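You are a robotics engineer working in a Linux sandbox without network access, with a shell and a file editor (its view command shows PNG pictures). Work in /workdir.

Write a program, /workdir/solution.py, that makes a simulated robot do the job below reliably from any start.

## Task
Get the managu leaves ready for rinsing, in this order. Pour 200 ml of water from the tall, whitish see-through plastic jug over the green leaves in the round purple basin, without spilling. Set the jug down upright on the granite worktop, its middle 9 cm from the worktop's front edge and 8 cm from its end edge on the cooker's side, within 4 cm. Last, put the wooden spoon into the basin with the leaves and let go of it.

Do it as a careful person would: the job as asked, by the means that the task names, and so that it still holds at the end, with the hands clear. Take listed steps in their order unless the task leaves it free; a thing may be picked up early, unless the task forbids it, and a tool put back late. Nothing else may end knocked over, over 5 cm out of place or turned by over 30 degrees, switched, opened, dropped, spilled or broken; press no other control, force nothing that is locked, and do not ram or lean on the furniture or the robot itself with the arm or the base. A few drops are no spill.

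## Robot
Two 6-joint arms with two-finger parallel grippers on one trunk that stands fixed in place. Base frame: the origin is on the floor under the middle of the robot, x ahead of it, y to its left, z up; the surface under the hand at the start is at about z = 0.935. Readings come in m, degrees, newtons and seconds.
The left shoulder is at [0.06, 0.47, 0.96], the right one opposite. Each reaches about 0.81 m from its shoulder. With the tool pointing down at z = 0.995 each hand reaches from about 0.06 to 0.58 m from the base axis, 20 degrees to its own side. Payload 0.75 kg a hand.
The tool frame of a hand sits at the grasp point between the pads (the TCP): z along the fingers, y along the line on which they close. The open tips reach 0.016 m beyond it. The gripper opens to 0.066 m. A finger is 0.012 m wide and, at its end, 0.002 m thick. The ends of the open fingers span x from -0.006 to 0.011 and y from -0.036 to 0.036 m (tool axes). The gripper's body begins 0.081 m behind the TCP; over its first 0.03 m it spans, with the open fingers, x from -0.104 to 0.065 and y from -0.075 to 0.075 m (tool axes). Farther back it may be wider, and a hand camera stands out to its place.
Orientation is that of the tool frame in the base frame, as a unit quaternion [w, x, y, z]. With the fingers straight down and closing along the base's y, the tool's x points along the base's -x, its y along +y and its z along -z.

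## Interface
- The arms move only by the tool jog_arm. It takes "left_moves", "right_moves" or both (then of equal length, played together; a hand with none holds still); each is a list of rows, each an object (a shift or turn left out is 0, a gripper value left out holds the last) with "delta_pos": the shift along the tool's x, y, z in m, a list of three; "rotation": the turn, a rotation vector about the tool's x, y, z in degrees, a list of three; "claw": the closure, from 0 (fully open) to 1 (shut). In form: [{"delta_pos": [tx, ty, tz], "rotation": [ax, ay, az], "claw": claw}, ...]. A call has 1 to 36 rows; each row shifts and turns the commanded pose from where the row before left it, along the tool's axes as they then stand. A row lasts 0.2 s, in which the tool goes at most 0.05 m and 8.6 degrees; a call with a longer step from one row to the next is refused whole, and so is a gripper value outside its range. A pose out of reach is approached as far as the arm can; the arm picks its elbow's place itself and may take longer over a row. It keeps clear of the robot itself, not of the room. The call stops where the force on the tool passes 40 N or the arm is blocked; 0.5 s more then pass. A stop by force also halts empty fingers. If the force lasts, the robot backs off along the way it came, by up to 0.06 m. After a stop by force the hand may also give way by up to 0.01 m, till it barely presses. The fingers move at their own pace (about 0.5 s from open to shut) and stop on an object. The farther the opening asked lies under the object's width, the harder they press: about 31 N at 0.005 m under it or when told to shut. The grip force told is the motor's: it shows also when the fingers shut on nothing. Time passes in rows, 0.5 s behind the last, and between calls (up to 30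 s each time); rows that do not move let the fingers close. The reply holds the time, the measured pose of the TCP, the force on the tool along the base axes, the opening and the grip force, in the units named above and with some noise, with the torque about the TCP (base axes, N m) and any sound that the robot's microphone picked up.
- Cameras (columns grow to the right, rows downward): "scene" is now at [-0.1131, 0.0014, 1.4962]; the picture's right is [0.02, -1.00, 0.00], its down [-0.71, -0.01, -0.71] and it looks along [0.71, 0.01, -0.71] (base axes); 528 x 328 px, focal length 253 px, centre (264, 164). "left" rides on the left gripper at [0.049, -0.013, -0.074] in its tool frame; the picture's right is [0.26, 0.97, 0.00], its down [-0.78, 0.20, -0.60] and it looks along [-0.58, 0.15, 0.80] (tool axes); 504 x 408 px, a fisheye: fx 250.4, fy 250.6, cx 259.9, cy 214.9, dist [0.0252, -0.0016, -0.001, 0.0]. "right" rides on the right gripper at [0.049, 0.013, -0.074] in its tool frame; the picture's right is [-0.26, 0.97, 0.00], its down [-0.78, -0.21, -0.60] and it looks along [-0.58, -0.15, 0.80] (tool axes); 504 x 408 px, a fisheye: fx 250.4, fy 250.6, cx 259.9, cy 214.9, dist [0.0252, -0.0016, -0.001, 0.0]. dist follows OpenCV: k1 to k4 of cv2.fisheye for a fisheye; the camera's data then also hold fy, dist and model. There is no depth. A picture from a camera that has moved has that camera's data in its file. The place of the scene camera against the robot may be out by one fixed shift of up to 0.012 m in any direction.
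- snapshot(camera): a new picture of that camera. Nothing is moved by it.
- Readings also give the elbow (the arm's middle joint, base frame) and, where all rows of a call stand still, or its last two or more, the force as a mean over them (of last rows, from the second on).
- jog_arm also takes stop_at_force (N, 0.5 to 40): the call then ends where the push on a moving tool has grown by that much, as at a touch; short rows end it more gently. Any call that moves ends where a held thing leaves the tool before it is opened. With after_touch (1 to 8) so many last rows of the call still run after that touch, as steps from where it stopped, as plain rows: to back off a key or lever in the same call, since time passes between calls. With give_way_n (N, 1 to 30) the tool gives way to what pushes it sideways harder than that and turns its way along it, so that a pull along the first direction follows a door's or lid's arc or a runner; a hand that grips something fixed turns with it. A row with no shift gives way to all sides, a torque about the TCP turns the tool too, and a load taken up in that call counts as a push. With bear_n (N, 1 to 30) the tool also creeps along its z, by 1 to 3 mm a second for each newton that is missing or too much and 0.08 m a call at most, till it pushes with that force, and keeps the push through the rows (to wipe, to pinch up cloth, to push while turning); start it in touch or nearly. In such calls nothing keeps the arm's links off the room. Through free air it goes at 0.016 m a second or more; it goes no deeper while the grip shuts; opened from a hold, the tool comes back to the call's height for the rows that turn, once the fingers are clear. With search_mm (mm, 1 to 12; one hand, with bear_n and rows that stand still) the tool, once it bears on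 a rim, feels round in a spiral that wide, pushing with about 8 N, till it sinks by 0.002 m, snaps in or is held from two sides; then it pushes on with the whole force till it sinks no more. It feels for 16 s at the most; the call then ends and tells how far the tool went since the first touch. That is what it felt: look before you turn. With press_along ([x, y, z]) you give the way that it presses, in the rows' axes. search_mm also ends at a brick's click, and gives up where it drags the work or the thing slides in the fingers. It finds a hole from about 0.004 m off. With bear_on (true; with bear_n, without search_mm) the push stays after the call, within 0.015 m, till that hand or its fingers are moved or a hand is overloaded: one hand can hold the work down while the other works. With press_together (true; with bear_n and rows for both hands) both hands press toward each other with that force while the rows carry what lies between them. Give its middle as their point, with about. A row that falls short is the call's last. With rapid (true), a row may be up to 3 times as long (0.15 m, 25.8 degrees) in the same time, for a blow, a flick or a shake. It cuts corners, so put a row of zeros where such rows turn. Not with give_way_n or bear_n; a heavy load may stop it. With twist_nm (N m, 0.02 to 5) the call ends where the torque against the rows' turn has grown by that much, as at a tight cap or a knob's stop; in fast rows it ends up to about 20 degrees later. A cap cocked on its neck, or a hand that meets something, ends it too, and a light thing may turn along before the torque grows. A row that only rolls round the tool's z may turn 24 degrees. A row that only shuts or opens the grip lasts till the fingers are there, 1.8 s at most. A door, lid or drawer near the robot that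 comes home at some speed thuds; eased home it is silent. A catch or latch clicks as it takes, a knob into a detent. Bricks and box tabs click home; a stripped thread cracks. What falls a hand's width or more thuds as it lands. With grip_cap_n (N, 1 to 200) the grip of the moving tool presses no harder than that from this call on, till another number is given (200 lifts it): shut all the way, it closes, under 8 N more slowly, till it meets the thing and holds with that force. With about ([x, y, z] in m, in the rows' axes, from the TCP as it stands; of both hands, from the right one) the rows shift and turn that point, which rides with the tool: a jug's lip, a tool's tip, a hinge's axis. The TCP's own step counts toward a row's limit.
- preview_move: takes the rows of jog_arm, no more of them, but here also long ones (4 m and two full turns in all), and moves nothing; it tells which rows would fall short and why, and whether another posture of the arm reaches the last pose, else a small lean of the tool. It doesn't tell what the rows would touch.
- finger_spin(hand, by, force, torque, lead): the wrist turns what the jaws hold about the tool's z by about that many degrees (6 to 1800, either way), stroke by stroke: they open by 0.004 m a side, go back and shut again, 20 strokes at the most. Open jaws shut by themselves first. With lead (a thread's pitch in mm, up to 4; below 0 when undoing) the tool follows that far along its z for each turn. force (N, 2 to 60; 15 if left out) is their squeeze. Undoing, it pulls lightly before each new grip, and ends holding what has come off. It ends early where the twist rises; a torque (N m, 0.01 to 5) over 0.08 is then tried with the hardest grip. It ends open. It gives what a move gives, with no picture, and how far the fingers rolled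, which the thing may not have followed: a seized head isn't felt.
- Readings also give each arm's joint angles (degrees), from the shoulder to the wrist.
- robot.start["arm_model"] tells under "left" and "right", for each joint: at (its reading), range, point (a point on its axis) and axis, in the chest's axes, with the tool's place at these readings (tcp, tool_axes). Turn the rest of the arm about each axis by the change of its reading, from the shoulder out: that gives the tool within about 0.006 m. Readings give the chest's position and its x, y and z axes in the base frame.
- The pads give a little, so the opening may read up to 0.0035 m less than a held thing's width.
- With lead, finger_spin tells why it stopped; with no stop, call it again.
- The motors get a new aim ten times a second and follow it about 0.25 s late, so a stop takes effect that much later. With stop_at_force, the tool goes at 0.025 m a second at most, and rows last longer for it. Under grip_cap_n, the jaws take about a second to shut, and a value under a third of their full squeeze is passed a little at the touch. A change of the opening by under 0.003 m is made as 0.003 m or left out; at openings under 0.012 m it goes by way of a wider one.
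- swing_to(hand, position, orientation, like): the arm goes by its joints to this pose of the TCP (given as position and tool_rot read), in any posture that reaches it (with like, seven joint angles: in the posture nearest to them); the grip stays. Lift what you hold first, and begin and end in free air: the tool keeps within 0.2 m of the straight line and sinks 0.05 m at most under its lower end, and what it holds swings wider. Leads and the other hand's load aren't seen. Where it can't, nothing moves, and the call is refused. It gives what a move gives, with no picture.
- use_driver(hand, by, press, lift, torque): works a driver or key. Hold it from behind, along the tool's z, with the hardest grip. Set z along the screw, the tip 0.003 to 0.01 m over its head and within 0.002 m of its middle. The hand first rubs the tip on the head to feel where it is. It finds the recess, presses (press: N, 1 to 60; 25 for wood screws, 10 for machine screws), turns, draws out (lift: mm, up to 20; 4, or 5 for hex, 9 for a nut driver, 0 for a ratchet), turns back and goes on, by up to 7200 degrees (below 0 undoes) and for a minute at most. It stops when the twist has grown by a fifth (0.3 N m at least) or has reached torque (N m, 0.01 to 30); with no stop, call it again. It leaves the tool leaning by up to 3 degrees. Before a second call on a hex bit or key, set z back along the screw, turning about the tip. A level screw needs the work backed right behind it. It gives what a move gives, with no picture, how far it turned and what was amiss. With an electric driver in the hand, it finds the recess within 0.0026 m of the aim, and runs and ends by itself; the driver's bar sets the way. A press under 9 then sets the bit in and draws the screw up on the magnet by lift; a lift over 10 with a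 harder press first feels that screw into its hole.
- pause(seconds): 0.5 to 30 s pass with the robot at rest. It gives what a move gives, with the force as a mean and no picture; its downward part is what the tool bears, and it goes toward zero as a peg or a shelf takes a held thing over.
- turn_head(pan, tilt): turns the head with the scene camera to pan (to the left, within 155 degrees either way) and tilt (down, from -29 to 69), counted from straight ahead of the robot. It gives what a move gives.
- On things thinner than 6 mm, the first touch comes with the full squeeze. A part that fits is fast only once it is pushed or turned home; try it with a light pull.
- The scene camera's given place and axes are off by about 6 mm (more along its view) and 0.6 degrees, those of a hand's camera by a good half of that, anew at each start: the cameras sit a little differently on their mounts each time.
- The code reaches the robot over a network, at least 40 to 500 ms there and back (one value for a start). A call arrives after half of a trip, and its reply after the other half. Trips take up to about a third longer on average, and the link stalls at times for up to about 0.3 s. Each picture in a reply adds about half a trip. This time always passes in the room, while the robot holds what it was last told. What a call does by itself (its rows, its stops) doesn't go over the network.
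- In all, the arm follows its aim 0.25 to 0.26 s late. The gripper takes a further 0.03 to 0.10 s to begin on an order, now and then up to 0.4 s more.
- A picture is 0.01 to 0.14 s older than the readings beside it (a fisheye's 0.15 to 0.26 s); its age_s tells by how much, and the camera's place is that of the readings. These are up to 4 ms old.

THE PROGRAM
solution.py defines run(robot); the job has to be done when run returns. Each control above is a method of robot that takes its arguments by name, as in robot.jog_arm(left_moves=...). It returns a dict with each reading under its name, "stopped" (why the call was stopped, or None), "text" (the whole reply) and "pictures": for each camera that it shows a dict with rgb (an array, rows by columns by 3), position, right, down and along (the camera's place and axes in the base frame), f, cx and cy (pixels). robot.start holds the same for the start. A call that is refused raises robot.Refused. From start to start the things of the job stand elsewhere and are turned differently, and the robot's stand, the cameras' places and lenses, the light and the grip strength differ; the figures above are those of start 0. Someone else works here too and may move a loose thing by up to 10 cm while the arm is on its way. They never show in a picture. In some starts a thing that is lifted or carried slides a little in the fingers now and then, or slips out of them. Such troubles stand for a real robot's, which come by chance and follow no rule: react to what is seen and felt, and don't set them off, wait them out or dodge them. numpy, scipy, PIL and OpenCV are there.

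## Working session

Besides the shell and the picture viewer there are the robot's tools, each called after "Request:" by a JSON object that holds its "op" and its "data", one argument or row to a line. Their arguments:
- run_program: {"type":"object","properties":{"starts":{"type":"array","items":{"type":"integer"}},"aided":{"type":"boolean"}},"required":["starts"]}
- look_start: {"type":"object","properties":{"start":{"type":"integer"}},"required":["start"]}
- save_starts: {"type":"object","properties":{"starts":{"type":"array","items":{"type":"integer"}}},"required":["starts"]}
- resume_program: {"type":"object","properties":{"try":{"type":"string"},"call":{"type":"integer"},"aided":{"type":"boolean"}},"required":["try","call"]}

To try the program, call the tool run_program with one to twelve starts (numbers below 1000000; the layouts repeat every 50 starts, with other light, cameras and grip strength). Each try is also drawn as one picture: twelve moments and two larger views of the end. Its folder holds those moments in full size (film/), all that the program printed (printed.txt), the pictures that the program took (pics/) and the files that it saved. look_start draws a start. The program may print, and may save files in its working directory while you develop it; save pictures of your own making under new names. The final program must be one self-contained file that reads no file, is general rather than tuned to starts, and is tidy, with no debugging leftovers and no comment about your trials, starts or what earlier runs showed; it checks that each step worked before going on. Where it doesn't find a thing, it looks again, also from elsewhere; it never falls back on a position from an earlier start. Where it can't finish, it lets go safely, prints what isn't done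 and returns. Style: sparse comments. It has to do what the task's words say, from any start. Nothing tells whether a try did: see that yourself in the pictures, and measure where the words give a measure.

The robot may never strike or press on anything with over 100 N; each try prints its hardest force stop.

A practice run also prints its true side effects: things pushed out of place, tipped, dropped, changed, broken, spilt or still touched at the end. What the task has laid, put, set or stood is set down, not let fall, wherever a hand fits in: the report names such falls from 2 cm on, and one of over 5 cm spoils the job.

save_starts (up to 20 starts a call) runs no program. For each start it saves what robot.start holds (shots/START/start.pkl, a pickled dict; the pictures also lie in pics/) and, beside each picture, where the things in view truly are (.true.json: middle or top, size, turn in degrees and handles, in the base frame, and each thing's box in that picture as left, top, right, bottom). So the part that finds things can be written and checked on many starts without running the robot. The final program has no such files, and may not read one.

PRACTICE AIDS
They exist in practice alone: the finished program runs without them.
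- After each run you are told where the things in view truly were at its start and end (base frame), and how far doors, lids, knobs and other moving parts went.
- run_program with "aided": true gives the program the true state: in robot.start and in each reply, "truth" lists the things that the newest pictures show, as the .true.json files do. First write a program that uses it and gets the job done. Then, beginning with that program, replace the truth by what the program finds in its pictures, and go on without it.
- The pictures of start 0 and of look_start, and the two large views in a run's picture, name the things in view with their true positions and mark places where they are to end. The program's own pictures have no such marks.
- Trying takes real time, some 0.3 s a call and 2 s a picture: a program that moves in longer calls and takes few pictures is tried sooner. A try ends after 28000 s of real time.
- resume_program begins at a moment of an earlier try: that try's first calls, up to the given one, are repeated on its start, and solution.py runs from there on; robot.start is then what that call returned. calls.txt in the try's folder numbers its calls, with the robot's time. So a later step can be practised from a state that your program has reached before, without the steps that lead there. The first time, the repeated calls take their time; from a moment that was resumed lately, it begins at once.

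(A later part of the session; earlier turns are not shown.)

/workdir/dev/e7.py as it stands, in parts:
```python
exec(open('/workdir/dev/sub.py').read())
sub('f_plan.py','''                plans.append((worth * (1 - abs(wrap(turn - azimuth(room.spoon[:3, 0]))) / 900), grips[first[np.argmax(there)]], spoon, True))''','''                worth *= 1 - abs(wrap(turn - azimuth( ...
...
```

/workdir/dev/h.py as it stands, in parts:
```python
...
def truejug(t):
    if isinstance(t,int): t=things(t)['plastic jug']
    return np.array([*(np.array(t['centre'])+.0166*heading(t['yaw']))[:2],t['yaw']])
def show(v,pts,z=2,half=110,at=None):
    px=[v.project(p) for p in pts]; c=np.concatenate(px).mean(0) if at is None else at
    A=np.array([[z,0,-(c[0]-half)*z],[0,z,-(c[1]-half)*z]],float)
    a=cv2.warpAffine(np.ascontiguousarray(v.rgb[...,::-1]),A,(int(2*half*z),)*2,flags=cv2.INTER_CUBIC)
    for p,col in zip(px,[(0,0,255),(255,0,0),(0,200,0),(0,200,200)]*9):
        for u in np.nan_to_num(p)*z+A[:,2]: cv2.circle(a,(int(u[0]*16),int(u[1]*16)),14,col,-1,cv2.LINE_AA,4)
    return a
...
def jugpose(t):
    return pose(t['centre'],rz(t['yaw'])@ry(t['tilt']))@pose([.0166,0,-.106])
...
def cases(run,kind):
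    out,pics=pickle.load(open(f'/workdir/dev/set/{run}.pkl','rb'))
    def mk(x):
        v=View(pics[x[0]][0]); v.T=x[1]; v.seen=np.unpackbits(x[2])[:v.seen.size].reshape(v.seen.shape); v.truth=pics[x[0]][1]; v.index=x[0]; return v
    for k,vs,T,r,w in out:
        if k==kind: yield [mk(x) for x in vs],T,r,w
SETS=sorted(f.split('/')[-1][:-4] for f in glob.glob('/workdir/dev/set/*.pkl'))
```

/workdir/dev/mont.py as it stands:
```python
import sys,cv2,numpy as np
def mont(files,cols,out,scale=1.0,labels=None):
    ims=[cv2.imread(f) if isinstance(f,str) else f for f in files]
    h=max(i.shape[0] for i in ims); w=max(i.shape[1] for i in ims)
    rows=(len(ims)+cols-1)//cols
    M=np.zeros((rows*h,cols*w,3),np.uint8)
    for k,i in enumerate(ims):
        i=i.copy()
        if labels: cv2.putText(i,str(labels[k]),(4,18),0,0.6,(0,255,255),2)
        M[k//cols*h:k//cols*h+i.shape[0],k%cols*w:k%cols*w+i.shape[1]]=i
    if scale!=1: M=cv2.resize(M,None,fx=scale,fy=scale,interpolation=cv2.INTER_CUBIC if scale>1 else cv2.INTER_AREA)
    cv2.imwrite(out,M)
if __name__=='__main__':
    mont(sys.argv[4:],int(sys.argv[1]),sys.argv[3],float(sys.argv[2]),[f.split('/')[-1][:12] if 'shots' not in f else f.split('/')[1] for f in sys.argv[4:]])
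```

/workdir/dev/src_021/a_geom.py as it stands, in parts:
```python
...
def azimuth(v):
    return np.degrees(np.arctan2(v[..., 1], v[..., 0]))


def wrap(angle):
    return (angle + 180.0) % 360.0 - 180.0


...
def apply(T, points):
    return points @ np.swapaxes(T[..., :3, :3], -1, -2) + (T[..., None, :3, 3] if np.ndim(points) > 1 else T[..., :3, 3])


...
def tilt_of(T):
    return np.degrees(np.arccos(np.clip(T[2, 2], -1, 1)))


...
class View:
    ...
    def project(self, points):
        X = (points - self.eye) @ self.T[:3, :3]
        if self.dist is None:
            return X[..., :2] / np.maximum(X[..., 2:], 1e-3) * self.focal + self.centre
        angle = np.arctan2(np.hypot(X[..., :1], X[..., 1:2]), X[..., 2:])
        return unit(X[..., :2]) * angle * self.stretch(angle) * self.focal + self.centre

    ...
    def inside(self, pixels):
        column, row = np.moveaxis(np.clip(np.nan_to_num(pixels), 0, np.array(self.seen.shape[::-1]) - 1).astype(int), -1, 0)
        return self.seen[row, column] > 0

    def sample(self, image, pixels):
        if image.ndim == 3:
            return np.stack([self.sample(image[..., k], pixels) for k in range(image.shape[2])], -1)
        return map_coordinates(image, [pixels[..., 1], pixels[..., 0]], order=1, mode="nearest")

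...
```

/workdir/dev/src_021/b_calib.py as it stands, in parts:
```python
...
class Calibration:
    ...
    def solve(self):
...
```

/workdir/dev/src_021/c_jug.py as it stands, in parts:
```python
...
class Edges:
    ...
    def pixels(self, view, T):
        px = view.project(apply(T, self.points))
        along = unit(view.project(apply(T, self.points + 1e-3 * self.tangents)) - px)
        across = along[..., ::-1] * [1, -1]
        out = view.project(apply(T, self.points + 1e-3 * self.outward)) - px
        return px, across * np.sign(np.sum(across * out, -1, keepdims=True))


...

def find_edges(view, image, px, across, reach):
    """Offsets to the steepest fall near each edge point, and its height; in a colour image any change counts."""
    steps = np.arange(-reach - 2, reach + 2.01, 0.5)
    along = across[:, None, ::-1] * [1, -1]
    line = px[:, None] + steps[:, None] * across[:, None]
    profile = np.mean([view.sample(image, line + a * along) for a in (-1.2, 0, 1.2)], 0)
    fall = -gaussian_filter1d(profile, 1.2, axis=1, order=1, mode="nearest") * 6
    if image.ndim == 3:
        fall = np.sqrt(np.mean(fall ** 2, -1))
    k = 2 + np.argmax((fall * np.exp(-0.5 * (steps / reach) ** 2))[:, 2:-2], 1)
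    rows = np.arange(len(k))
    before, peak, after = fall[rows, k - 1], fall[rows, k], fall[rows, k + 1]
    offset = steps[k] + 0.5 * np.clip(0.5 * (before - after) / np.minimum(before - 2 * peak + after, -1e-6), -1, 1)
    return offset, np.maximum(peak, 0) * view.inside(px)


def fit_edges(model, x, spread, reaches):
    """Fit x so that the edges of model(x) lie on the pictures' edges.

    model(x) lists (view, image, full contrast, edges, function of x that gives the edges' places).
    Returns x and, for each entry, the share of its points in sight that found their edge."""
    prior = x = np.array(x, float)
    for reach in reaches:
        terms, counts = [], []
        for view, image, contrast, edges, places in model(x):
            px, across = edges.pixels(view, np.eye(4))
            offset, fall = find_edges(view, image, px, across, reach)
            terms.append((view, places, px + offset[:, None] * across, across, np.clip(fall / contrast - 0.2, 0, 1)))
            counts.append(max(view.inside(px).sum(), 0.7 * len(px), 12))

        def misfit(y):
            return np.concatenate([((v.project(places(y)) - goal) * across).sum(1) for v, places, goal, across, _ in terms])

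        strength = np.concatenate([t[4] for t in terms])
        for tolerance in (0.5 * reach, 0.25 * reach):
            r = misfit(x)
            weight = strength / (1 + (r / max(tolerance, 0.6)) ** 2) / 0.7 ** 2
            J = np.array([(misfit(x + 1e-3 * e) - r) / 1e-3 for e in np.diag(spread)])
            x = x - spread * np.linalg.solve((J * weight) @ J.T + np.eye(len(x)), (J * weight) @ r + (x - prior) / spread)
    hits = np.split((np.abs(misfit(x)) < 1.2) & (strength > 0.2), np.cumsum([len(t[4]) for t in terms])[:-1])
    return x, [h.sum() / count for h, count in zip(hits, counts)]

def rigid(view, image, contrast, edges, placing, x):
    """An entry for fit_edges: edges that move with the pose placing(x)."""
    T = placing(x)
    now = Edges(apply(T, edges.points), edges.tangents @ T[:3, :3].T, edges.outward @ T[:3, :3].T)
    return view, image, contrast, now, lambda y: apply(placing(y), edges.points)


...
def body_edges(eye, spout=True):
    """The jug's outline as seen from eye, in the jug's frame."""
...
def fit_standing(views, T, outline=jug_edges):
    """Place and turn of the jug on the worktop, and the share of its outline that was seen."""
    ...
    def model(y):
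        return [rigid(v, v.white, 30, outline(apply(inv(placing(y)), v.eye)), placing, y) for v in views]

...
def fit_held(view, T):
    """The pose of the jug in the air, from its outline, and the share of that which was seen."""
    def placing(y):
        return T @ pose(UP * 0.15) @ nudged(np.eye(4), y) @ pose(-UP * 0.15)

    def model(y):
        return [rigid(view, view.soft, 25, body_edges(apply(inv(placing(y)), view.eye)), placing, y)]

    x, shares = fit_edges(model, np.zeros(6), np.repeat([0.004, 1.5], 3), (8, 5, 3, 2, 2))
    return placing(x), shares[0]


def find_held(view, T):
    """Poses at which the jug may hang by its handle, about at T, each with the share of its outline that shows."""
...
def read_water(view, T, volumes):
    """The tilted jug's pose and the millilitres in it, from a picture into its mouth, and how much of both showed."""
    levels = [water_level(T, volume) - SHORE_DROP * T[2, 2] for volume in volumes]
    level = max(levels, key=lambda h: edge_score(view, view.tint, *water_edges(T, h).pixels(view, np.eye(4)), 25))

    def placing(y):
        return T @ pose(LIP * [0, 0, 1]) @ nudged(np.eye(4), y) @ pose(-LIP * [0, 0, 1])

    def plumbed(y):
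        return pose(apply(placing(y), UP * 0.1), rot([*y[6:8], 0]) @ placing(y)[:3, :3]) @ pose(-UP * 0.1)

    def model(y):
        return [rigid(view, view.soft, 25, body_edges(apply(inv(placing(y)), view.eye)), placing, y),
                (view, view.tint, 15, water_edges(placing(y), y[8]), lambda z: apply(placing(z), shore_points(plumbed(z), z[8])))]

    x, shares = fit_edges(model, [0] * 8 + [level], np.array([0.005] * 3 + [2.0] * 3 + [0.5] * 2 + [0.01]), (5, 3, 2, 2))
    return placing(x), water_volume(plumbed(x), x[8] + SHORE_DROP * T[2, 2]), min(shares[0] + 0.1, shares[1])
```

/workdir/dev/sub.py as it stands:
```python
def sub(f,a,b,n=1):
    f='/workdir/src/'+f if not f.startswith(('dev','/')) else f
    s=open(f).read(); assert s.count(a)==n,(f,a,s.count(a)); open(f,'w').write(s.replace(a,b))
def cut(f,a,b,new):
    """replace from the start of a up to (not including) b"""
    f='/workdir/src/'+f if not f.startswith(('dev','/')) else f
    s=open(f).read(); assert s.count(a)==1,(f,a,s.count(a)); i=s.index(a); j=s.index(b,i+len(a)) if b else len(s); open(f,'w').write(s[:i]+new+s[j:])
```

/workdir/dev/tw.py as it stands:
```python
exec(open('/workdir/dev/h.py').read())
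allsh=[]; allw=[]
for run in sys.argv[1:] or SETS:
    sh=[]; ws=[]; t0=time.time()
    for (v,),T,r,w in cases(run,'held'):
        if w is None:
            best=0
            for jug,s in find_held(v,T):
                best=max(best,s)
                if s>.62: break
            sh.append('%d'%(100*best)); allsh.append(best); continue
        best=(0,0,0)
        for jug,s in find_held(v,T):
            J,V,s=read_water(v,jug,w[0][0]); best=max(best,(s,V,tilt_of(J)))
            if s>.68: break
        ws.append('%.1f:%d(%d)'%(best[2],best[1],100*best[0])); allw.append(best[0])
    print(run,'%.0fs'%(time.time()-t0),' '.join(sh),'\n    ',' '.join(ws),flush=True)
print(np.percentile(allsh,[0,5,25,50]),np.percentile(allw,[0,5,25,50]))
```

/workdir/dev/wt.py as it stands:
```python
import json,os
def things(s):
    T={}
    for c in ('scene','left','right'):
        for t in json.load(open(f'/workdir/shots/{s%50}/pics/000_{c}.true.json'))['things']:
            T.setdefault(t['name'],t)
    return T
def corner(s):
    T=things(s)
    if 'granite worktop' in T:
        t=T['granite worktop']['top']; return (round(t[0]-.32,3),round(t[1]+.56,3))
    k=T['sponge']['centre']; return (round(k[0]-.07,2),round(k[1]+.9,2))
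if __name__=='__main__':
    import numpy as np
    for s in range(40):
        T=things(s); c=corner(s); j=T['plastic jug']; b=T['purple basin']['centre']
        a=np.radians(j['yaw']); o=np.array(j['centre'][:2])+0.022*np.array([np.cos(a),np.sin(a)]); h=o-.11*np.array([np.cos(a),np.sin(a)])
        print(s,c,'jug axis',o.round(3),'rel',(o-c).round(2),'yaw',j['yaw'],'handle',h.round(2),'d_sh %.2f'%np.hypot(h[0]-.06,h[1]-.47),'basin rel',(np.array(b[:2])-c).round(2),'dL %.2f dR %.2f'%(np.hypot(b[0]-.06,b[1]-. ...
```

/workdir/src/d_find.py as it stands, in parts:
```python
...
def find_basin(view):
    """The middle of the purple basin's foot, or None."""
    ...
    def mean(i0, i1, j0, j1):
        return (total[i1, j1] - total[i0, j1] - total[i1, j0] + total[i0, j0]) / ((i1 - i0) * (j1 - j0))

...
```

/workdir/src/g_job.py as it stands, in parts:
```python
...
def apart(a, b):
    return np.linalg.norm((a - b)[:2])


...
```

```bash
cd /workdir; cat > dev/ts.py <<'E'
exec(open('/workdir/dev/h.py').read())
for run in SETS:
    m=''; t0=time.time()
    for vs,T,r,w in cases(run,'stand'):
        J,s=fit_standing(vs,T); m+=' %d:%.1f/%.1f(%+d)'%(len(vs),1e3*apart(J[:3,3],r[0][:3,3]),wrap(azimuth(J[:3,0])-azimuth(r[0][:3,0])),100*(np.mean(s)-np.mean(r[1])))
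    d=[1e3*apart(find_basin(v),r) for (v,),T,r,w in cases(run,'basin') if r is not None]
    print(run,m,'| basin',np.percentile(d,[50,90,100]).round(1),'%.0fs'%(time.time()-t0),flush=True)
E
cat > /tmp/e.py <<'E'
exec(open('/workdir/dev/sub.py').read())
cut('c_jug.py','def find_edges(','def rigid(','''def find_edges(view, image, px, across, reach):
    """Offsets to the three steepest falls near each edge point, and their heights; in a colour image any change counts."""
    steps = np.arange(-reach - 2, reach + 2.01, 0.5)
    along = across[:, None, ::-1] * [1, -1]
    line = px[:, None] + steps[:, None] * across[:, None]
    profile = np.mean([view.sample(image, line + a * along) for a in (-1.2, 0, 1.2)], 0)
    fall = -gaussian_filter1d(profile, 1.2, axis=1, order=1, mode="nearest") * 6
    if image.ndim == 3:
        fall = np.sqrt(np.mean(fall ** 2, -1))
    before, peak, after = fall[:, 1:-3], fall[:, 2:-2], fall[:, 3:-1]
    offsets = steps[2:-2] + 0.5 * np.clip(0.5 * (before - after) / np.minimum(before - 2 * peak + after, -1e-6), -1, 1)
    heights = np.maximum(peak, 0) * (peak >= before) * (peak > after) * view.inside(px)[:, None]
    best = np.argsort(-heights)[:, :3]
    return np.take_along_axis(offsets, best, 1), np.take_along_axis(heights, best, 1)


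def agree(J, offsets, strength, prior, reach):
    """The change that puts most points, which move by J, on one of their edges, and their distances from these."""
    u = np.random.default_rng(0).normal(size=(32, len(J)))
    u *= np.linspace(0, 0.5 * reach, len(u))[:, None] / np.maximum((u @ J).std(1, keepdims=True), 0.3 * reach)
    for tolerance in np.maximum(reach * np.array([0.4, 0.25, 0.15, 0.1, 0]), 0.6):
        near = 1 / (1 + ((offsets - (u @ J)[..., None]) / tolerance) ** 2)
        weight = strength * near ** 2 / 0.5 ** 2
        normal = (J * weight.sum(-1)[:, None]) @ J.T + np.eye(len(J))
        u = np.linalg.solve(normal, ((weight * offsets).sum(-1) @ J.T + prior)[..., None])[..., 0]
    misses = np.abs(offsets - (u @ J)[..., None])
    best = np.argmax((strength / (1 + (misses / 0.7) ** 2)).max(-1).sum(1) - 0.5 * ((u - prior) ** 2).sum(1))
    return u[best], misses[best]


def fit_edges(model, x, spread, reaches):
    """Fit x so that the edges of model(x) lie on the pictures' edges.

    model(x) lists (view, image, full contrast, edges, function of x that gives the edges' places).
    Returns x and, for each entry, the share of its points in sight that found their edge."""
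    prior = x = np.array(x, float)
    for reach in reaches:
        J, offsets, strength, counts = [], [], [], []
        for view, image, contrast, edges, places in model(x):
            px, across = edges.pixels(view, np.eye(4))
            found, heights = find_edges(view, image, px, across, reach)
            J.append([((view.project(places(x + 1e-3 * e)) - px) * across).sum(1) / 1e-3 for e in np.diag(spread)])
            offsets.append(found)
            strength.append(np.clip(heights / contrast - 0.2, 0, 1))
            counts.append(max(view.inside(px).sum(), 0.7 * len(px), 12))
        change, misses = agree(np.hstack(J), np.vstack(offsets), np.vstack(strength), (prior - x) / spread, reach)
        x = x + change * spread
    hits = np.split(np.any((misses < 1.2) & (np.vstack(strength) > 0.2), 1), np.cumsum([len(found) for found in offsets])[:-1])
    return x, [h.sum() / count for h, count in zip(hits, counts)]


''')
E
python3 /tmp/e.py; (python3 dev/ts.py > /tmp/f.txt 2>&1 &); python3 dev/tw.py; sleep 25; cat /tmp/f.txt
```

```text
016_start1 3s 84 90 82 81 92 92 83 88 88 
     63.7:388(82) 63.8:405(80) 63.4:384(90) 60.5:389(86) 63.8:379(83) 66.5:383(83) 68.6:352(76) 66.8:356(84) 68.4:389(84) 71.0:399(80) 71.2:319(73) 74.0:293(92) 76.4:243(96) 77.2:193(96) 77.5:185(95)
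016_start2 1s 92 90 84 92 86 89 92 83 
     61.4:361(87) 64.7:375(82) 67.2:367(78) 68.9:379(91) 70.8:380(95) 71.4:356(96) 73.3:312(98) 75.0:268(96) 76.7:213(95) 78.2:178(96)
016_start9 2s 98 96 75 88 94 91 91 94 
     61.9:303(95) 66.9:294(98) 68.6:311(92) 70.7:302(96) 72.6:305(98) 72.3:275(79) 75.3:234(85) 77.9:184(90) 79.9:134(98) 80.8:112(98) 81.0:102(98)
018_start12 3s 86 81 71 75 82 89 93 88 
     66.9:395(96) 67.3:382(100) 67.6:395(98) 68.4:389(95) 70.5:378(100) 71.6:368(96) 73.9:304(89) 74.4:274(82) 77.3:212(88) 77.1:195(93) 76.9:192(98) 77.1:179(93)
018_start16 2s 84 85 80 76 69 68 69 69 70 84 80 
     65.8:333(90) 69.0:330(86) 69.3:322(80) 70.1:323(83) 72.7:314(90) 74.1:302(100) 73.6:298(87) 74.9:261(77) 76.4:214(86) 77.9:174(85) 79.3:141(80) 80.4:122(80)
018_start2 6s 93 81 66 73 91 78 96 82 89 91 
     64.7:364(79) 66.8:375(87) 69.2:362(90) 69.0:380(96) 69.4:378(98) 69.1:380(96) 64.1:375(77) 65.6:375(83) 68.6:368(94) 68.3:367(91) 68.7:374(89) 68.0:391(92) 69.0:371(92) 69.2:376(95) 61.2:350(87) 66.0:366(78) 68.0:367(96) 68.4:367(91) 70.3:373(90) 70.8:362(89) 70.9:367(87) 63.4:394(87) 65.4:371(96) 68.6:372(94) 68.0:369(93) 70.6:378(95) 71.5:348(93) 73.0:323(96) 74.7:278(95) 76.5:223(90) 78.3:176(95) 78.3:162(93)
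018_start30 2s 94 94 85 76 89 89 81 90 
     61.7:374(85) 65.5:366(80) 67.9:369(78) 68.6:382(90) 70.6:383(79) 71.3:375(96) 72.9:334(88) 74.4:270(98) 76.4:227(96) 77.9:187(96) 78.5:163(98)
018_start35 3s 95 86 74 89 79 75 68 74 
     64.5:315(96) 68.5:317(95) 69.8:320(96) 70.6:314(100) 72.8:312(98) 73.4:301(96) 74.8:268(73) 77.4:212(96) 78.6:170(96) 80.0:124(82) 80.6:103(96)
018_start8 2s 90 90 84 86 89 83 85 82 
     65.0:308(92) 67.4:315(95) 69.9:315(100) 70.6:306(100) 72.6:316(98) 74.1:280(98) 76.1:245(92) 77.5:195(95) 79.7:137(73) 80.5:113(82) 80.7:101(80)
[0.6636 0.6971 0.8056 0.8559] [0.7302 0.7806 0.8524 0.9206]
016_start1  6:0.1/-0.0(+5) 1:0.6/1.0(-2) 1:0.7/1.1(-5) 1:0.7/1.0(-3) 1:1.0/0.9(-4) 1:0.5/1.1(-4) 1:0.8/0.9(-4) 1:0.5/0.9(-4) 1:0.8/1.1(-6) 1:0.6/0.9(-5) 3:0.0/-0.1(+5) 1:2.9/-11.3(+0) | basin [2.7 4.7 4.8] 3s
016_start2  6:0.0/0.1(+5) 1:0.3/3.9(+0) 1:0.3/2.3(+0) 1:0.6/11.8(+6) 1:0.4/10.9(+6) 1:0.5/10.4(+5) 1:0.6/11.9(+4) 1:0.4/11.5(+6) 3:0.0/-0.0(+4) 1:0.1/0.1(-1) 1:0.1/0.1(-2) 1:0.1/0.1(-1) 1:0.1/0.0(-2) 1:0.2/-0.0(-2) 1:0.2/-0.0(-4) 1:0.2/-0.0(-3) 1:0.1/0.2(-5) 3:0.2/-0.0(+3) 1:0.6/-0.2(-4) | basin [ 3.1 10.  10.5] 5s
016_start9  6:0.2/0.0(+2) 1:4.1/8.6(+3) 1:4.4/-8.6(+3) 1:4.4/9.7(+3) 1:4.8/9.1(+4) 1:4.5/9.7(+4) 1:4.8/8.9(+0) 1:4.6/-8.6(+1) 1:5.0/8.7(+0) 3:0.4/-0.7(+7) 1:1.7/7.3(+0) | basin [2.1 4.7 6.8] 3s
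018_start12  6:0.3/-0.0(-2) 1:3.8/4.2(+4) 7:0.2/-0.0(-1) 1:1.0/-8.9(-1) 1:1.2/-9.8(-1) 1:1.2/-10.1(+0) 1:1.5/-10.7(-1) 1:2.9/-11.9(-2) 1:2.1/-11.2(-1) 1:3.2/12.4(+0) 3:0.1/-0.1(+0) 1:0.8/-7.3(-1) | basin [0.8 8.  8.7] 4s
018_start16  6:0.1/0.0(+0) 1:4.4/-12.0(+0) 1:4.4/-12.1(+0) 1:4.5/-12.0(+0) 1:4.4/-12.0(+1) 1:4.3/-12.0(+0) 1:4.4/-12.1(+2) 1:4.5/-12.2(+1) 1:4.3/-12.0(+1) 3:0.0/-0.1(+0) 1:1.1/4.4(+2) 4:0.2/-0.2(+0) 1:0.7/-0.0(+0) 3:0.1/0.0(+0) 1:4.2/10.7(+1) 4:0.1/0.1(+0) 1:3.5/-9.5(+0) 7:0.2/0.0(+0) 1:11.9/5.3(-2) 8:0.2/0.0(+0) 1:11.2/0.9(+0) 3:0.0/-0.1(+0) 1:1.0/0.1(+0) 4:0.0/-0.1(+0) 1:0.7/0.2(-2) | basin [2.8 3.7 3.8] 6s
018_start2  6:0.1/0.1(+0) 1:0.2/2.2(+0) 1:0.3/1.3(+0) 1:0.2/10.1(+9) 1:0.1/8.3(+7) 1:0.2/7.1(+6) 1:0.1/5.5(+4) 1:0.2/6.6(+5) 3:0.2/-0.1(+0) 1:0.1/0.0(+0) 1:0.1/0.0(-1) 1:0.1/-0.0(-1) 1:0.1/-0.0(-1) 1:0.0/-0.0(-4) 1:0.0/0.3(-2) 2:0.2/0.0(+0) 3:0.0/-0.0(+0) 1:1.6/-7.8(+0) | basin [ 6.4 10.3 10.9] 7s
018_start30  6:0.2/0.1(-1) 1:1.5/6.6(+1) 1:1.8/6.9(+0) 1:1.8/7.2(+0) 1:1.7/7.0(+1) 1:1.7/7.0(+0) 1:1.7/7.1(+1) 1:1.8/6.9(+0) 2:0.1/-0.0(+0) 4:0.0/-0.1(+0) 1:0.8/5.9(-1) | basin [5.5 7.3 8.3] 3s
018_start35  6:0.2/0.1(+0) 1:1.2/0.4(+0) 1:1.3/0.4(+1) 1:1.8/0.5(+3) 1:1.9/0.5(+0) 1:1.5/0.4(+0) 1:1.8/0.4(+2) 1:1.4/0.4(+2) 1:1.6/0.3(+2) 1:1.4/0.3(+2) 1:1.3/0.3(+0) 3:0.1/0.1(-1) 1:3.9/4.9(+7) 4:0.2/0.0(-1) 1:16.3/-7.4(+5) | basin [ 3.8  9.7 10.1] 3s
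018_start8  1:2.1/3.8(+1) 9:0.1/0.2(-3) 1:0.5/0.1(+0) 1:0.5/0.2(-1) 1:0.6/0.3(-1) 1:0.6/0.3(+0) 1:0.6/0.2(+0) 1:0.5/0.2(-1) 1:0.5/0.2(+0) 1:0.7/0.4(+0) 3:0.1/0.0(+0) 1:0.1/1.6(-1) 1:0.1/-0.6(+0) 1:0.3/1.7(-3) 1:0.3/1.5(+0) 1:0.2/0.8(-3) 1:0.4/0.0(-2) 1:0.4/0.0(+0) 1:0.4/-0.0(+0) 3:0.1/-0.1(+1) 1:4.4/-7.1(+3) | basin [ 5.6 16.5 16.9] 3s
```

```bash
cd /workdir; cat > dev/tq.py <<'E'
exec(open('/workdir/dev/h.py').read())
if len(sys.argv)>1 and sys.argv[1]=='old': exec(open('/workdir/dev/src_021/c_jug.py').read())
for a in sys.argv[2:]: exec(a)
B=[];S=[];W=[];Z=[];TL=[];SH=[];HP=[];t0=time.time()
for run in SETS:
    e=np.array([(find_basin(v)-v.truth['purple basin']['centre'])[:2] for (v,),T,r,w in cases(run,'basin') if r is not None and 'purple basin' in v.truth and v.dist is None])
    B.append([*np.median(e,0),np.abs(e-np.median(e,0)).max()])
    ref=None
    for vs,T,r,w in cases(run,'stand'):
        J,s=fit_standing(vs,T); t=vs[-1].truth.get('plastic jug')
        if len(vs)==1 and t: S.append((run,*(J[:2,3]-truejug(t)[:2])))
    g=[];tl=[]
    for (v,),T,r,w in cases(run,'held'):
        t=v.truth.get('plastic jug')
        if w is None:
            for J,s in find_held(v,T):
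                if s>.62: break
            else: J=None
            SH.append(J is not None)
            if J is not None and t: HP.append([J[2,3]-jugpose(t)[2,3],wrap(azimuth(J[:3,0])-t['yaw']) if t['tilt']<10 else 0,tilt_of(J)-t['tilt']])
            continue
        for jug,s in find_held(v,T):
            J,V,s=read_water(v,jug,w[0][0])
            if s>.68: break
        else: Z.append(0); continue
        Z.append(1); g.append((V,t['tilt'],tilt_of(J)))
    g=np.array(g); n=np.argmax(g[:,1]>=71); full=g[:n][g[:n,1]>=62]; W+=list(full[:,0]-np.median(full[:,0])); TL+=list(g[:,2]-g[:,1]-np.median(g[:,2]-g[:,1]))
B=np.array(B)*1e3; S=np.array([s[1:] for s in S])*1e3; W=np.abs(W); HP=np.array(HP)
print(sys.argv[1:],'\n basin rms',np.sqrt((B[:,:2]**2).mean(0)).round(1),'wander',B[:,2].round(1),'\n single stand rms',np.sqrt((S**2).mean(0)).round(1),'max',np.abs(S).max().round(1),
 '\n water seen %d/%d'%(sum(Z),len(Z)),'gauge dev',np.percentile(W,[50,80,95,100]).round(1),'tilt dev',np.percentile(np.abs(TL),[50,80,95,100]).round(2),'\n held seen %d/%d'%(sum(SH),len(SH)),'z,yaw,tilt rms',(HP.std(0)*[1e3,1,1]).round(1),'%.0fs'%(time.time()-t0))
E
cat > /tmp/e.py <<'E'
exec(open('/workdir/dev/sub.py').read())
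sub('c_jug.py','''            strength.append(np.clip(heights / contrast - 0.2, 0, 1))
''','''            strength.append(np.clip(heights / contrast - 0.2, 0, 1) * (heights / (heights[:, :1] + 1e-9)) ** PW)
''')
sub('c_jug.py','''        weight = strength * near ** 2 / 0.5 ** 2
''','''        weight = strength * near
        weight *= (weight == weight.max(-1, keepdims=True)) / 0.7 ** 2
''')
sub('c_jug.py','def agree(','PW=1\ndef agree(')
E
python3 /tmp/e.py; (python3 dev/tq.py old; python3 dev/tq.py new PW=0.5 ) > /tmp/f.txt 2>&1 & python3 dev/tq.py new PW=1;  python3 dev/tq.py new PW=0.25; wait; cat /tmp/f.txt
```

```text
['new', 'PW=1'] 
 basin rms [16.5  4.6] wander [ 2.1  9.9  2.4  0.5  1.7 10.3  0.8  2.1 15. ] 
 single stand rms [ 6.8 17.3] max 84.6 
 water seen 125/125 gauge dev [ 4.2  8.7 12.7 18. ] tilt dev [0.32 0.73 1.19 1.48] 
 held seen 78/78 z,yaw,tilt rms [3.7 1.1 1.2] 45s
['new', 'PW=0.25'] 
 basin rms [16.5  4.6] wander [ 2.2  9.9  2.4  0.5  2.2 10.2  0.8  2.1 15. ] 
 single stand rms [ 6.9 17.3] max 86.8 
 water seen 125/125 gauge dev [ 3.6  8.6 13.  19.5] tilt dev [0.34 0.71 1.1  1.4 ] 
 held seen 78/78 z,yaw,tilt rms [3.5 1.1 1.2] 41s
['old'] 
 basin rms [16.6  4.7] wander [0.8 0.7 0.8 0.4 0.8 1.2 0.7 2.3 8.6] 
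 single stand rms [ 6.7 16.8] max 84.6 
 water seen 113/125 gauge dev [ 2.1  7.7 16.7 36.5] tilt dev [0.37 0.7  1.09 1.55] 
 held seen 77/78 z,yaw,tilt rms [3.7 1.1 1.2] 56s
['new', 'PW=0.5'] 
 basin rms [16.5  4.6] wander [ 2.2  9.9  2.4  0.5  2.  10.2  0.8  2.1 15. ] 
 single stand rms [ 6.9 17.3] max 86.8 
 water seen 125/125 gauge dev [ 3.5  8.4 11.6 18.9] tilt dev [0.33 0.75 1.1  1.47] 
 held seen 78/78 z,yaw,tilt rms [3.6 1.1 1.2] 39s
```

```bash
cd /workdir; cat > /tmp/e.py <<'E'
exec(open('/workdir/dev/sub.py').read())
sub('c_jug.py','PW=1\n','')
sub('c_jug.py','(heights / (heights[:, :1] + 1e-9)) ** PW','np.sqrt(heights / (heights[:, :1] + 1e-9))')
sub('c_jug.py','def agree(J, offsets, strength, prior, reach):','def agree(J, offsets, strength, prior, reach, starts):')
sub('c_jug.py','size=(32, len(J))','size=(starts, len(J))')
sub('c_jug.py','np.linspace(0, 0.5 * reach, len(u))','np.linspace(0, 0.5 * reach, starts)')
sub('c_jug.py','def fit_edges(model, x, spread, reaches):','def fit_edges(model, x, spread, reaches, starts=1):')
sub('c_jug.py','(prior - x) / spread, reach)','(prior - x) / spread, reach, starts)')
sub('c_jug.py','(8, 5, 3, 2, 2))','(8, 5, 3, 2), 32)')
sub('c_jug.py','(5, 3, 2, 2))','(5, 3, 2, 2), 32)')
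E
python3 /tmp/e.py; python3 dev/ts.py | cut -c1-250 > /tmp/f.txt & python3 dev/tq.py new; python3 dev/tw.py; wait; cat /tmp/f.txt
```

```text
['new'] 
 basin rms [16.7  4.7] wander [ 0.9  0.4  0.9  0.5  1.   0.5  0.7  2.1 11.6] 
 single stand rms [ 6.7 17.7] max 84.6 
 water seen 125/125 gauge dev [ 3.5  8.5 11.7 18.9] tilt dev [0.34 0.75 1.11 1.46] 
 held seen 78/78 z,yaw,tilt rms [3.3 1.1 1. ] 34s
016_start1 2s 83 90 89 85 92 91 79 86 89 
     63.6:387(85) 63.8:390(82) 63.3:376(93) 60.8:397(85) 63.5:381(85) 66.4:388(87) 68.7:379(88) 67.8:384(92) 69.8:386(92) 71.0:395(82) 72.5:344(92) 73.9:293(93) 76.4:241(96) 77.4:194(92) 77.6:183(98)
016_start2 2s 93 91 87 93 85 89 92 82 
     62.2:372(94) 64.6:374(80) 66.8:373(96) 68.7:377(95) 70.7:380(95) 71.4:357(95) 73.1:313(98) 74.9:267(96) 76.6:213(95) 78.2:178(98)
016_start9 2s 98 63 76 87 94 91 91 93 
     62.3:294(98) 66.7:296(100) 69.0:309(95) 70.6:302(96) 72.6:307(93) 74.2:283(92) 76.1:236(96) 78.0:186(88) 80.0:133(100) 80.8:112(98) 81.1:101(98)
018_start12 2s 83 81 70 74 81 87 92 89 
     66.9:395(96) 67.3:381(100) 67.7:394(98) 68.4:389(98) 70.5:380(100) 71.5:366(96) 73.9:306(88) 74.4:275(80) 77.3:212(91) 77.1:195(92) 76.9:193(96) 77.2:181(92)
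018_start16 2s 84 86 80 76 68 66 68 69 71 84 78 
     65.7:333(89) 69.0:329(89) 69.3:323(89) 70.0:324(90) 72.8:315(90) 73.9:307(100) 73.7:297(98) 75.0:263(95) 76.7:216(91) 78.2:172(91) 79.7:139(85) 80.4:123(85)
018_start2 4s 92 79 79 70 83 81 95 82 88 91 
     64.8:365(79) 68.1:359(93) 69.3:359(90) 68.9:378(98) 69.4:378(98) 69.1:380(97) 64.2:377(76) 65.4:377(73) 68.5:365(96) 68.2:363(95) 68.7:370(90) 68.3:382(95) 68.6:377(98) 68.9:377(96) 61.4:354(85) 66.0:360(78) 68.4:369(88) 68.7:363(93) 70.4:368(90) 70.7:361(91) 70.8:364(87) 64.1:388(72) 65.5:370(94) 68.5:369(95) 68.0:366(94) 70.9:376(93) 71.8:347(95) 73.1:321(96) 74.7:276(95) 76.6:221(94) 78.3:176(93) 78.3:161(94)
018_start30 1s 95 94 84 89 89 88 80 89 
     61.8:375(83) 65.2:369(79) 67.1:374(96) 68.4:373(92) 70.3:393(96) 71.2:374(96) 72.9:327(98) 74.5:271(100) 76.3:226(96) 77.8:186(96) 78.5:163(98)
018_start35 2s 95 85 72 87 81 73 68 74 
     64.4:314(96) 68.6:317(96) 69.8:318(96) 70.7:313(100) 72.7:309(98) 73.7:296(96) 74.3:272(70) 77.3:212(96) 78.5:170(96) 80.0:125(85) 80.6:105(96)
018_start8 2s 90 90 85 73 89 84 84 82 
     65.1:307(93) 67.4:313(96) 69.9:314(100) 70.6:306(100) 72.7:314(98) 74.2:279(98) 76.1:245(92) 77.5:198(95) 79.7:134(77) 80.5:114(82) 80.6:101(81)
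[0.6321 0.6887 0.7963 0.8533] [0.7019 0.7944 0.9048 0.9524]
016_start1  6:0.0/-0.0(+5) 1:0.2/0.2(+0) 1:0.1/0.2(-1) 1:0.1/0.3(+0) 1:0.1/0.2(-2) 1:0.1/0.3(-2) 1:0.0/0.2(+0) 1:0.1/0.2(-1) 1:0.1/0.2(-2) 1:0.1/0.2(-1) 3:0.0/-0.0(+5) 1:2.5/-11.3(+1) | basin [0.2 0.4 0.8] 3s
016_start2  6:0.0/0.0(+5) 1:0.1/3.2(+0) 1:0.1/2.4(+0) 1:0.2/1.5(+1) 1:0.1/0.7(+0) 1:0.1/1.9(+0) 1:0.1/0.8(+0) 1:0.1/1.7(+0) 3:0.0/0.0(+4) 1:0.2/0.1(-1) 1:0.2/0.1(-2) 1:0.1/0.0(-1) 1:0.1/0.0(-2) 1:0.1/0.0(-2) 1:0.1/0.0(-4) 1:0.1/0.0(-3) 1:0.1/0.1(-4) 
016_start9  6:0.0/0.0(+2) 1:3.8/8.6(+3) 1:4.2/-8.6(+1) 1:4.0/9.7(+2) 1:4.6/9.0(+3) 1:4.2/9.6(+5) 1:4.6/8.9(+0) 1:4.3/-8.6(+3) 1:4.5/8.7(+0) 3:0.2/-0.6(+7) 1:1.4/7.3(+0) | basin [0.1 0.2 0.2] 3s
018_start12  6:0.1/-0.1(+0) 1:3.1/4.2(+6) 7:0.1/-0.1(+0) 1:2.0/-8.9(+2) 1:2.2/-9.8(+5) 1:2.2/-10.1(+6) 1:2.2/-10.7(+1) 1:3.7/-11.9(+4) 1:3.9/-11.2(+3) 1:4.0/12.4(+3) 3:0.0/-0.0(+0) 1:0.8/-7.3(-1) | basin [0.1 0.3 0.8] 4s
018_start16  6:0.0/0.0(+0) 1:4.0/-12.0(+0) 1:4.0/-12.1(+0) 1:4.1/-12.0(+0) 1:4.0/-11.9(+1) 1:3.9/-11.9(+0) 1:4.0/-12.0(+2) 1:4.0/-12.1(+2) 1:3.9/-11.9(+1) 3:0.0/-0.0(+0) 1:0.7/4.4(+1) 4:0.0/-0.0(+0) 1:0.3/-0.0(+0) 3:0.0/0.0(+0) 1:0.6/10.7(-1) 4:0.0/0
018_start2  6:0.0/0.0(+0) 1:0.1/2.5(+0) 1:0.1/1.7(+0) 1:0.1/2.1(+2) 1:0.1/2.7(+1) 1:0.1/1.5(+2) 1:0.1/1.0(+1) 1:0.1/1.2(+0) 3:0.0/-0.0(+0) 1:0.1/0.0(+0) 1:0.1/0.0(-1) 1:0.1/-0.0(-1) 1:0.1/-0.0(-1) 1:0.1/-0.0(-4) 1:0.1/0.1(-2) 2:0.0/0.0(+0) 3:0.0/-0.0
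018_start30  6:0.0/0.0(+0) 1:1.6/6.6(+1) 1:1.8/6.9(+0) 1:1.9/7.2(+0) 1:1.8/7.0(+1) 1:1.8/7.0(+0) 1:1.8/7.1(+1) 1:1.7/6.9(+0) 2:0.0/-0.0(+0) 4:0.0/-0.0(+0) 1:0.7/5.9(-1) | basin [0.1 0.2 0.2] 3s
018_start35  6:0.0/0.0(+0) 1:0.6/0.2(+0) 1:0.5/0.1(+0) 1:0.7/0.2(+2) 1:0.8/0.2(+0) 1:0.6/0.2(+0) 1:0.7/0.2(+0) 1:0.6/0.2(+0) 1:0.4/0.1(+0) 1:0.6/0.1(+1) 1:0.4/0.1(+0) 3:0.0/0.0(+0) 1:1.9/4.9(+8) 4:0.0/0.0(+0) 1:7.5/-7.4(-2) | basin [0.2 4.8 5.5] 3s
018_start8  1:0.1/-1.4(-3) 9:0.0/0.0(+0) 1:0.2/0.0(+0) 1:0.3/0.1(-1) 1:0.3/0.1(-1) 1:0.3/0.1(+0) 1:0.3/0.1(+0) 1:0.3/0.1(-1) 1:0.2/0.1(+0) 1:0.3/0.1(+0) 3:0.0/0.0(+0) 1:0.1/0.0(-2) 1:0.1/0.0(+0) 1:0.1/0.1(+0) 1:0.1/0.3(+0) 1:0.1/0.6(-1) 1:0.1/0.1(+0)
```

```bash
cd /workdir; cat > /tmp/a.py <<'E'
exec(open('/workdir/dev/h.py').read())
if sys.argv[1]=='old': exec(open('/workdir/dev/src_021/c_jug.py').read())
for run in SETS:
    m=''; 
    for vs,T,r,w in cases(run,'stand'):
        J,s=fit_standing(vs,T); t=vs[-1].truth.get('plastic jug')
        if len(vs)==1 and t: m+=' %.0f,%.0f/%.0f(%d)'%(*1e3*(J[:2,3]-truejug(t)[:2]),wrap(azimuth(J[:3,0])-t['yaw']),100*s[0])
    print(run,m[:230],flush=True)
E
python3 /tmp/a.py old > /tmp/f.txt & python3 /tmp/a.py new; wait; cat /tmp/f.txt
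```

```text
016_start1  -4,-1/3(77) -3,1/3(77) -3,1/3(78) -3,1/3(75) -3,1/3(79) -3,1/3(79) -3,2/2(81) -3,1/2(81) -3,1/2(81) -1,1/-1(58)
016_start2  -7,-3/-0(59) 5,-2/-2(65) 4,-2/-4(67) 4,-2/-4(66) 4,-2/-3(66) 4,-2/-5(67) 4,-2/-4(69) 4,-5/0(87) 4,-4/0(87) 4,-4/0(87) 4,-4/0(88) 4,-4/-0(90) 4,-4/-0(87) 4,-4/-0(86) 4,-3/0(84) 5,0/1(52)
016_start9  3,1/1(87) 3,-5/1(89) 2,-5/1(89) 2,-5/1(89) 2,-5/1(89) 2,-5/1(85) 2,-5/1(90) 2,-5/1(92) 3,-3/1(59)
018_start12  41,74/-0(31) -2,-3/-0(52) 0,-3/-0(53) 0,-3/-0(55) -0,-3/-0(50) -1,-4/-0(58) -0,-5/-0(60) -0,-5/-0(60) 1,-6/-1(52)
018_start16  4,-2/0(83) -3,-3/0(82) -3,-3/0(84) -3,-3/0(83) -3,-3/0(83) -2,-3/0(83) -3,-3/0(85) -2,-2/0(85) -18,-47/-0(28) 0,-45/0(32) -16,-50/1(21) -14,-57/1(19) -12,-58/1(20) -10,-59/1(25) 0,-45/0(33) 0,-45/0(35)
018_start2  -8,-3/-1(64) 5,-2/-2(67) 5,-2/-2(66) 5,-2/-2(66) 5,-2/-2(68) 5,-2/-1(68) 5,-2/-2(69) 4,-4/-0(90) 3,-3/0(90) 3,-3/0(90) 3,-3/0(90) 3,-3/-0(87) 3,-3/-0(88) 4,-1/1(60)
018_start30  3,-1/-1(89) -2,-2/-1(89) -2,-2/-1(89) -2,-2/-1(90) -2,-2/-1(89) -2,-2/-1(90) -2,-2/-1(94) -1,-0/-0(59)
018_start35  9,0/-0(83) 1,-0/0(84) 1,-0/0(85) 1,-0/0(83) 1,-0/0(83) 1,-0/0(83) 1,-0/0(82) 1,-0/0(84) 1,-0/0(84) 1,-0/0(87) -11,25/0(29) 4,-15/1(36)
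018_start8  35,-85/21(31) 4,0/-0(83) -2,1/0(80) -2,1/0(81) -2,1/0(81) -2,2/0(80) -2,1/0(80) -2,1/0(82) -2,2/-0(78) -2,-1/-0(93) -2,-0/-0(95) -2,0/-0(95) -2,0/-1(72) -2,0/2(74) -2,0/-1(85) -2,0/-1(85) -2,0/-1(79) 0,4/-1(50)
016_start1  -4,-1/2(78) -3,1/2(79) -3,1/2(78) -3,1/3(78) -3,1/2(81) -3,1/2(80) -3,2/2(82) -3,1/2(84) -3,1/2(83) -1,3/10(57)
016_start2  -7,-3/-4(60) 5,-2/-4(65) 4,-2/-5(65) 4,-2/-5(66) 4,-2/-5(66) 4,-2/-6(67) 4,-2/-5(68) 4,-5/0(89) 4,-4/0(90) 4,-4/0(89) 4,-4/0(90) 4,-4/-0(92) 4,-4/-0(92) 4,-4/-0(90) 4,-3/-0(88) 5,0/1(56)
016_start9  3,4/-8(84) 3,-1/9(87) 3,-1/-9(87) 3,-1/-8(85) 3,-1/-9(84) 3,-1/-8(85) 3,-1/9(87) 3,-1/-8(92) 3,-2/-7(59)
018_start12  39,72/-5(25) -3,-1/9(50) -1,-1/9(48) -1,-1/10(49) -1,-1/10(49) -1,-1/12(54) -1,-1/11(57) -1,-1/-13(57) 0,-6/6(53)
018_start16  7,0/12(83) 1,-0/12(83) 1,-1/12(83) 1,-1/12(82) 1,-1/12(83) 1,-0/12(81) 1,-0/12(83) 1,-0/12(83) -17,-47/-4(27) 0,-45/0(32) -15,-50/-10(23) -14,-48/10(22) -13,-46/-5(22) -12,-46/-0(23) 0,-46/0(34) 0,-46/0(37)
018_start2  -8,-3/-3(63) 5,-2/-3(67) 5,-2/-4(64) 5,-2/-4(65) 5,-2/-3(65) 5,-2/-2(66) 5,-2/-3(68) 4,-5/-0(90) 3,-3/0(91) 3,-3/0(92) 3,-3/0(91) 3,-3/-0(92) 3,-3/-0(90) 4,-0/8(60)
018_start30  3,0/-7(87) -2,-0/-8(89) -1,-0/-8(89) -1,-1/-8(89) -1,-0/-8(89) -1,-0/-8(88) -1,-0/-8(93) -1,0/-6(61)
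018_start35  9,1/-0(82) 1,0/0(83) 1,1/0(82) 1,1/0(84) 1,0/0(82) 1,1/0(82) 1,0/0(82) 1,0/0(84) 1,0/0(82) 1,0/0(86) -10,27/-4(20) 5,-23/8(39)
018_start8  35,-85/22(34) 4,-0/-0(83) -2,1/-0(81) -2,1/-0(83) -2,1/-0(82) -2,1/-0(80) -2,1/-0(82) -2,1/-0(82) -2,1/-0(78) -2,-1/-0(95) -2,-0/-0(94) -2,-0/-0(95) -2,0/-1(72) -2,0/1(75) -2,0/-1(85) -2,-0/-1(84) -2,-0/-1(79) -0,6/6(48)
```

```bash
cd /workdir; cat > /tmp/a.py <<'E'
exec(open('/workdir/dev/h.py').read())
ims=[]
for run,lo in (('018_start16',100),('018_start35',110),('018_start12',0)):
    k=0
    for kind in ('held','stand'):
      for vs,T,r,w in cases(run,kind):
        v=vs[0]
        if len(vs)==1 and v.index>lo and w is None and (lo or kind=='stand') and (run,kind) not in [i[0] for i in ims[:-1]]:
            t=v.truth.get('plastic jug')
            if not t: continue
            J=jugpose(t); e=body_edges(apply(inv(J),v.eye)); a=show(v,[apply(J,e.points)],2,85); print(run,kind,v.index,(v.eye-J[:3,3]).round(2))
            ims.append(((run,kind),a))
ims=[i[1] for i in ims][:12]; ims+=[0*ims[0]]*(12-len(ims))
cv2.imwrite('/tmp/m.png',np.vstack([np.hstack(ims[k:k+4]) for k in (0,4,8)]))
E
python3 /tmp/a.py
```

```text
018_start16 held 104 [ 0.08 -0.44  0.38]
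018_start16 held 106 [ 0.08 -0.45  0.39]
018_start16 stand 132 [ 0.08 -0.44  0.4 ]
018_start16 stand 136 [ 0.08 -0.44  0.41]
018_start35 held 112 [ 0.08 -0.44  0.4 ]
018_start35 stand 125 [ 0.08 -0.44  0.4 ]
018_start35 stand 129 [ 0.08 -0.43  0.4 ]
018_start12 stand 25 [ 0.   -0.44  0.39]
018_start12 stand 29 [-0.   -0.44  0.4 ]
```

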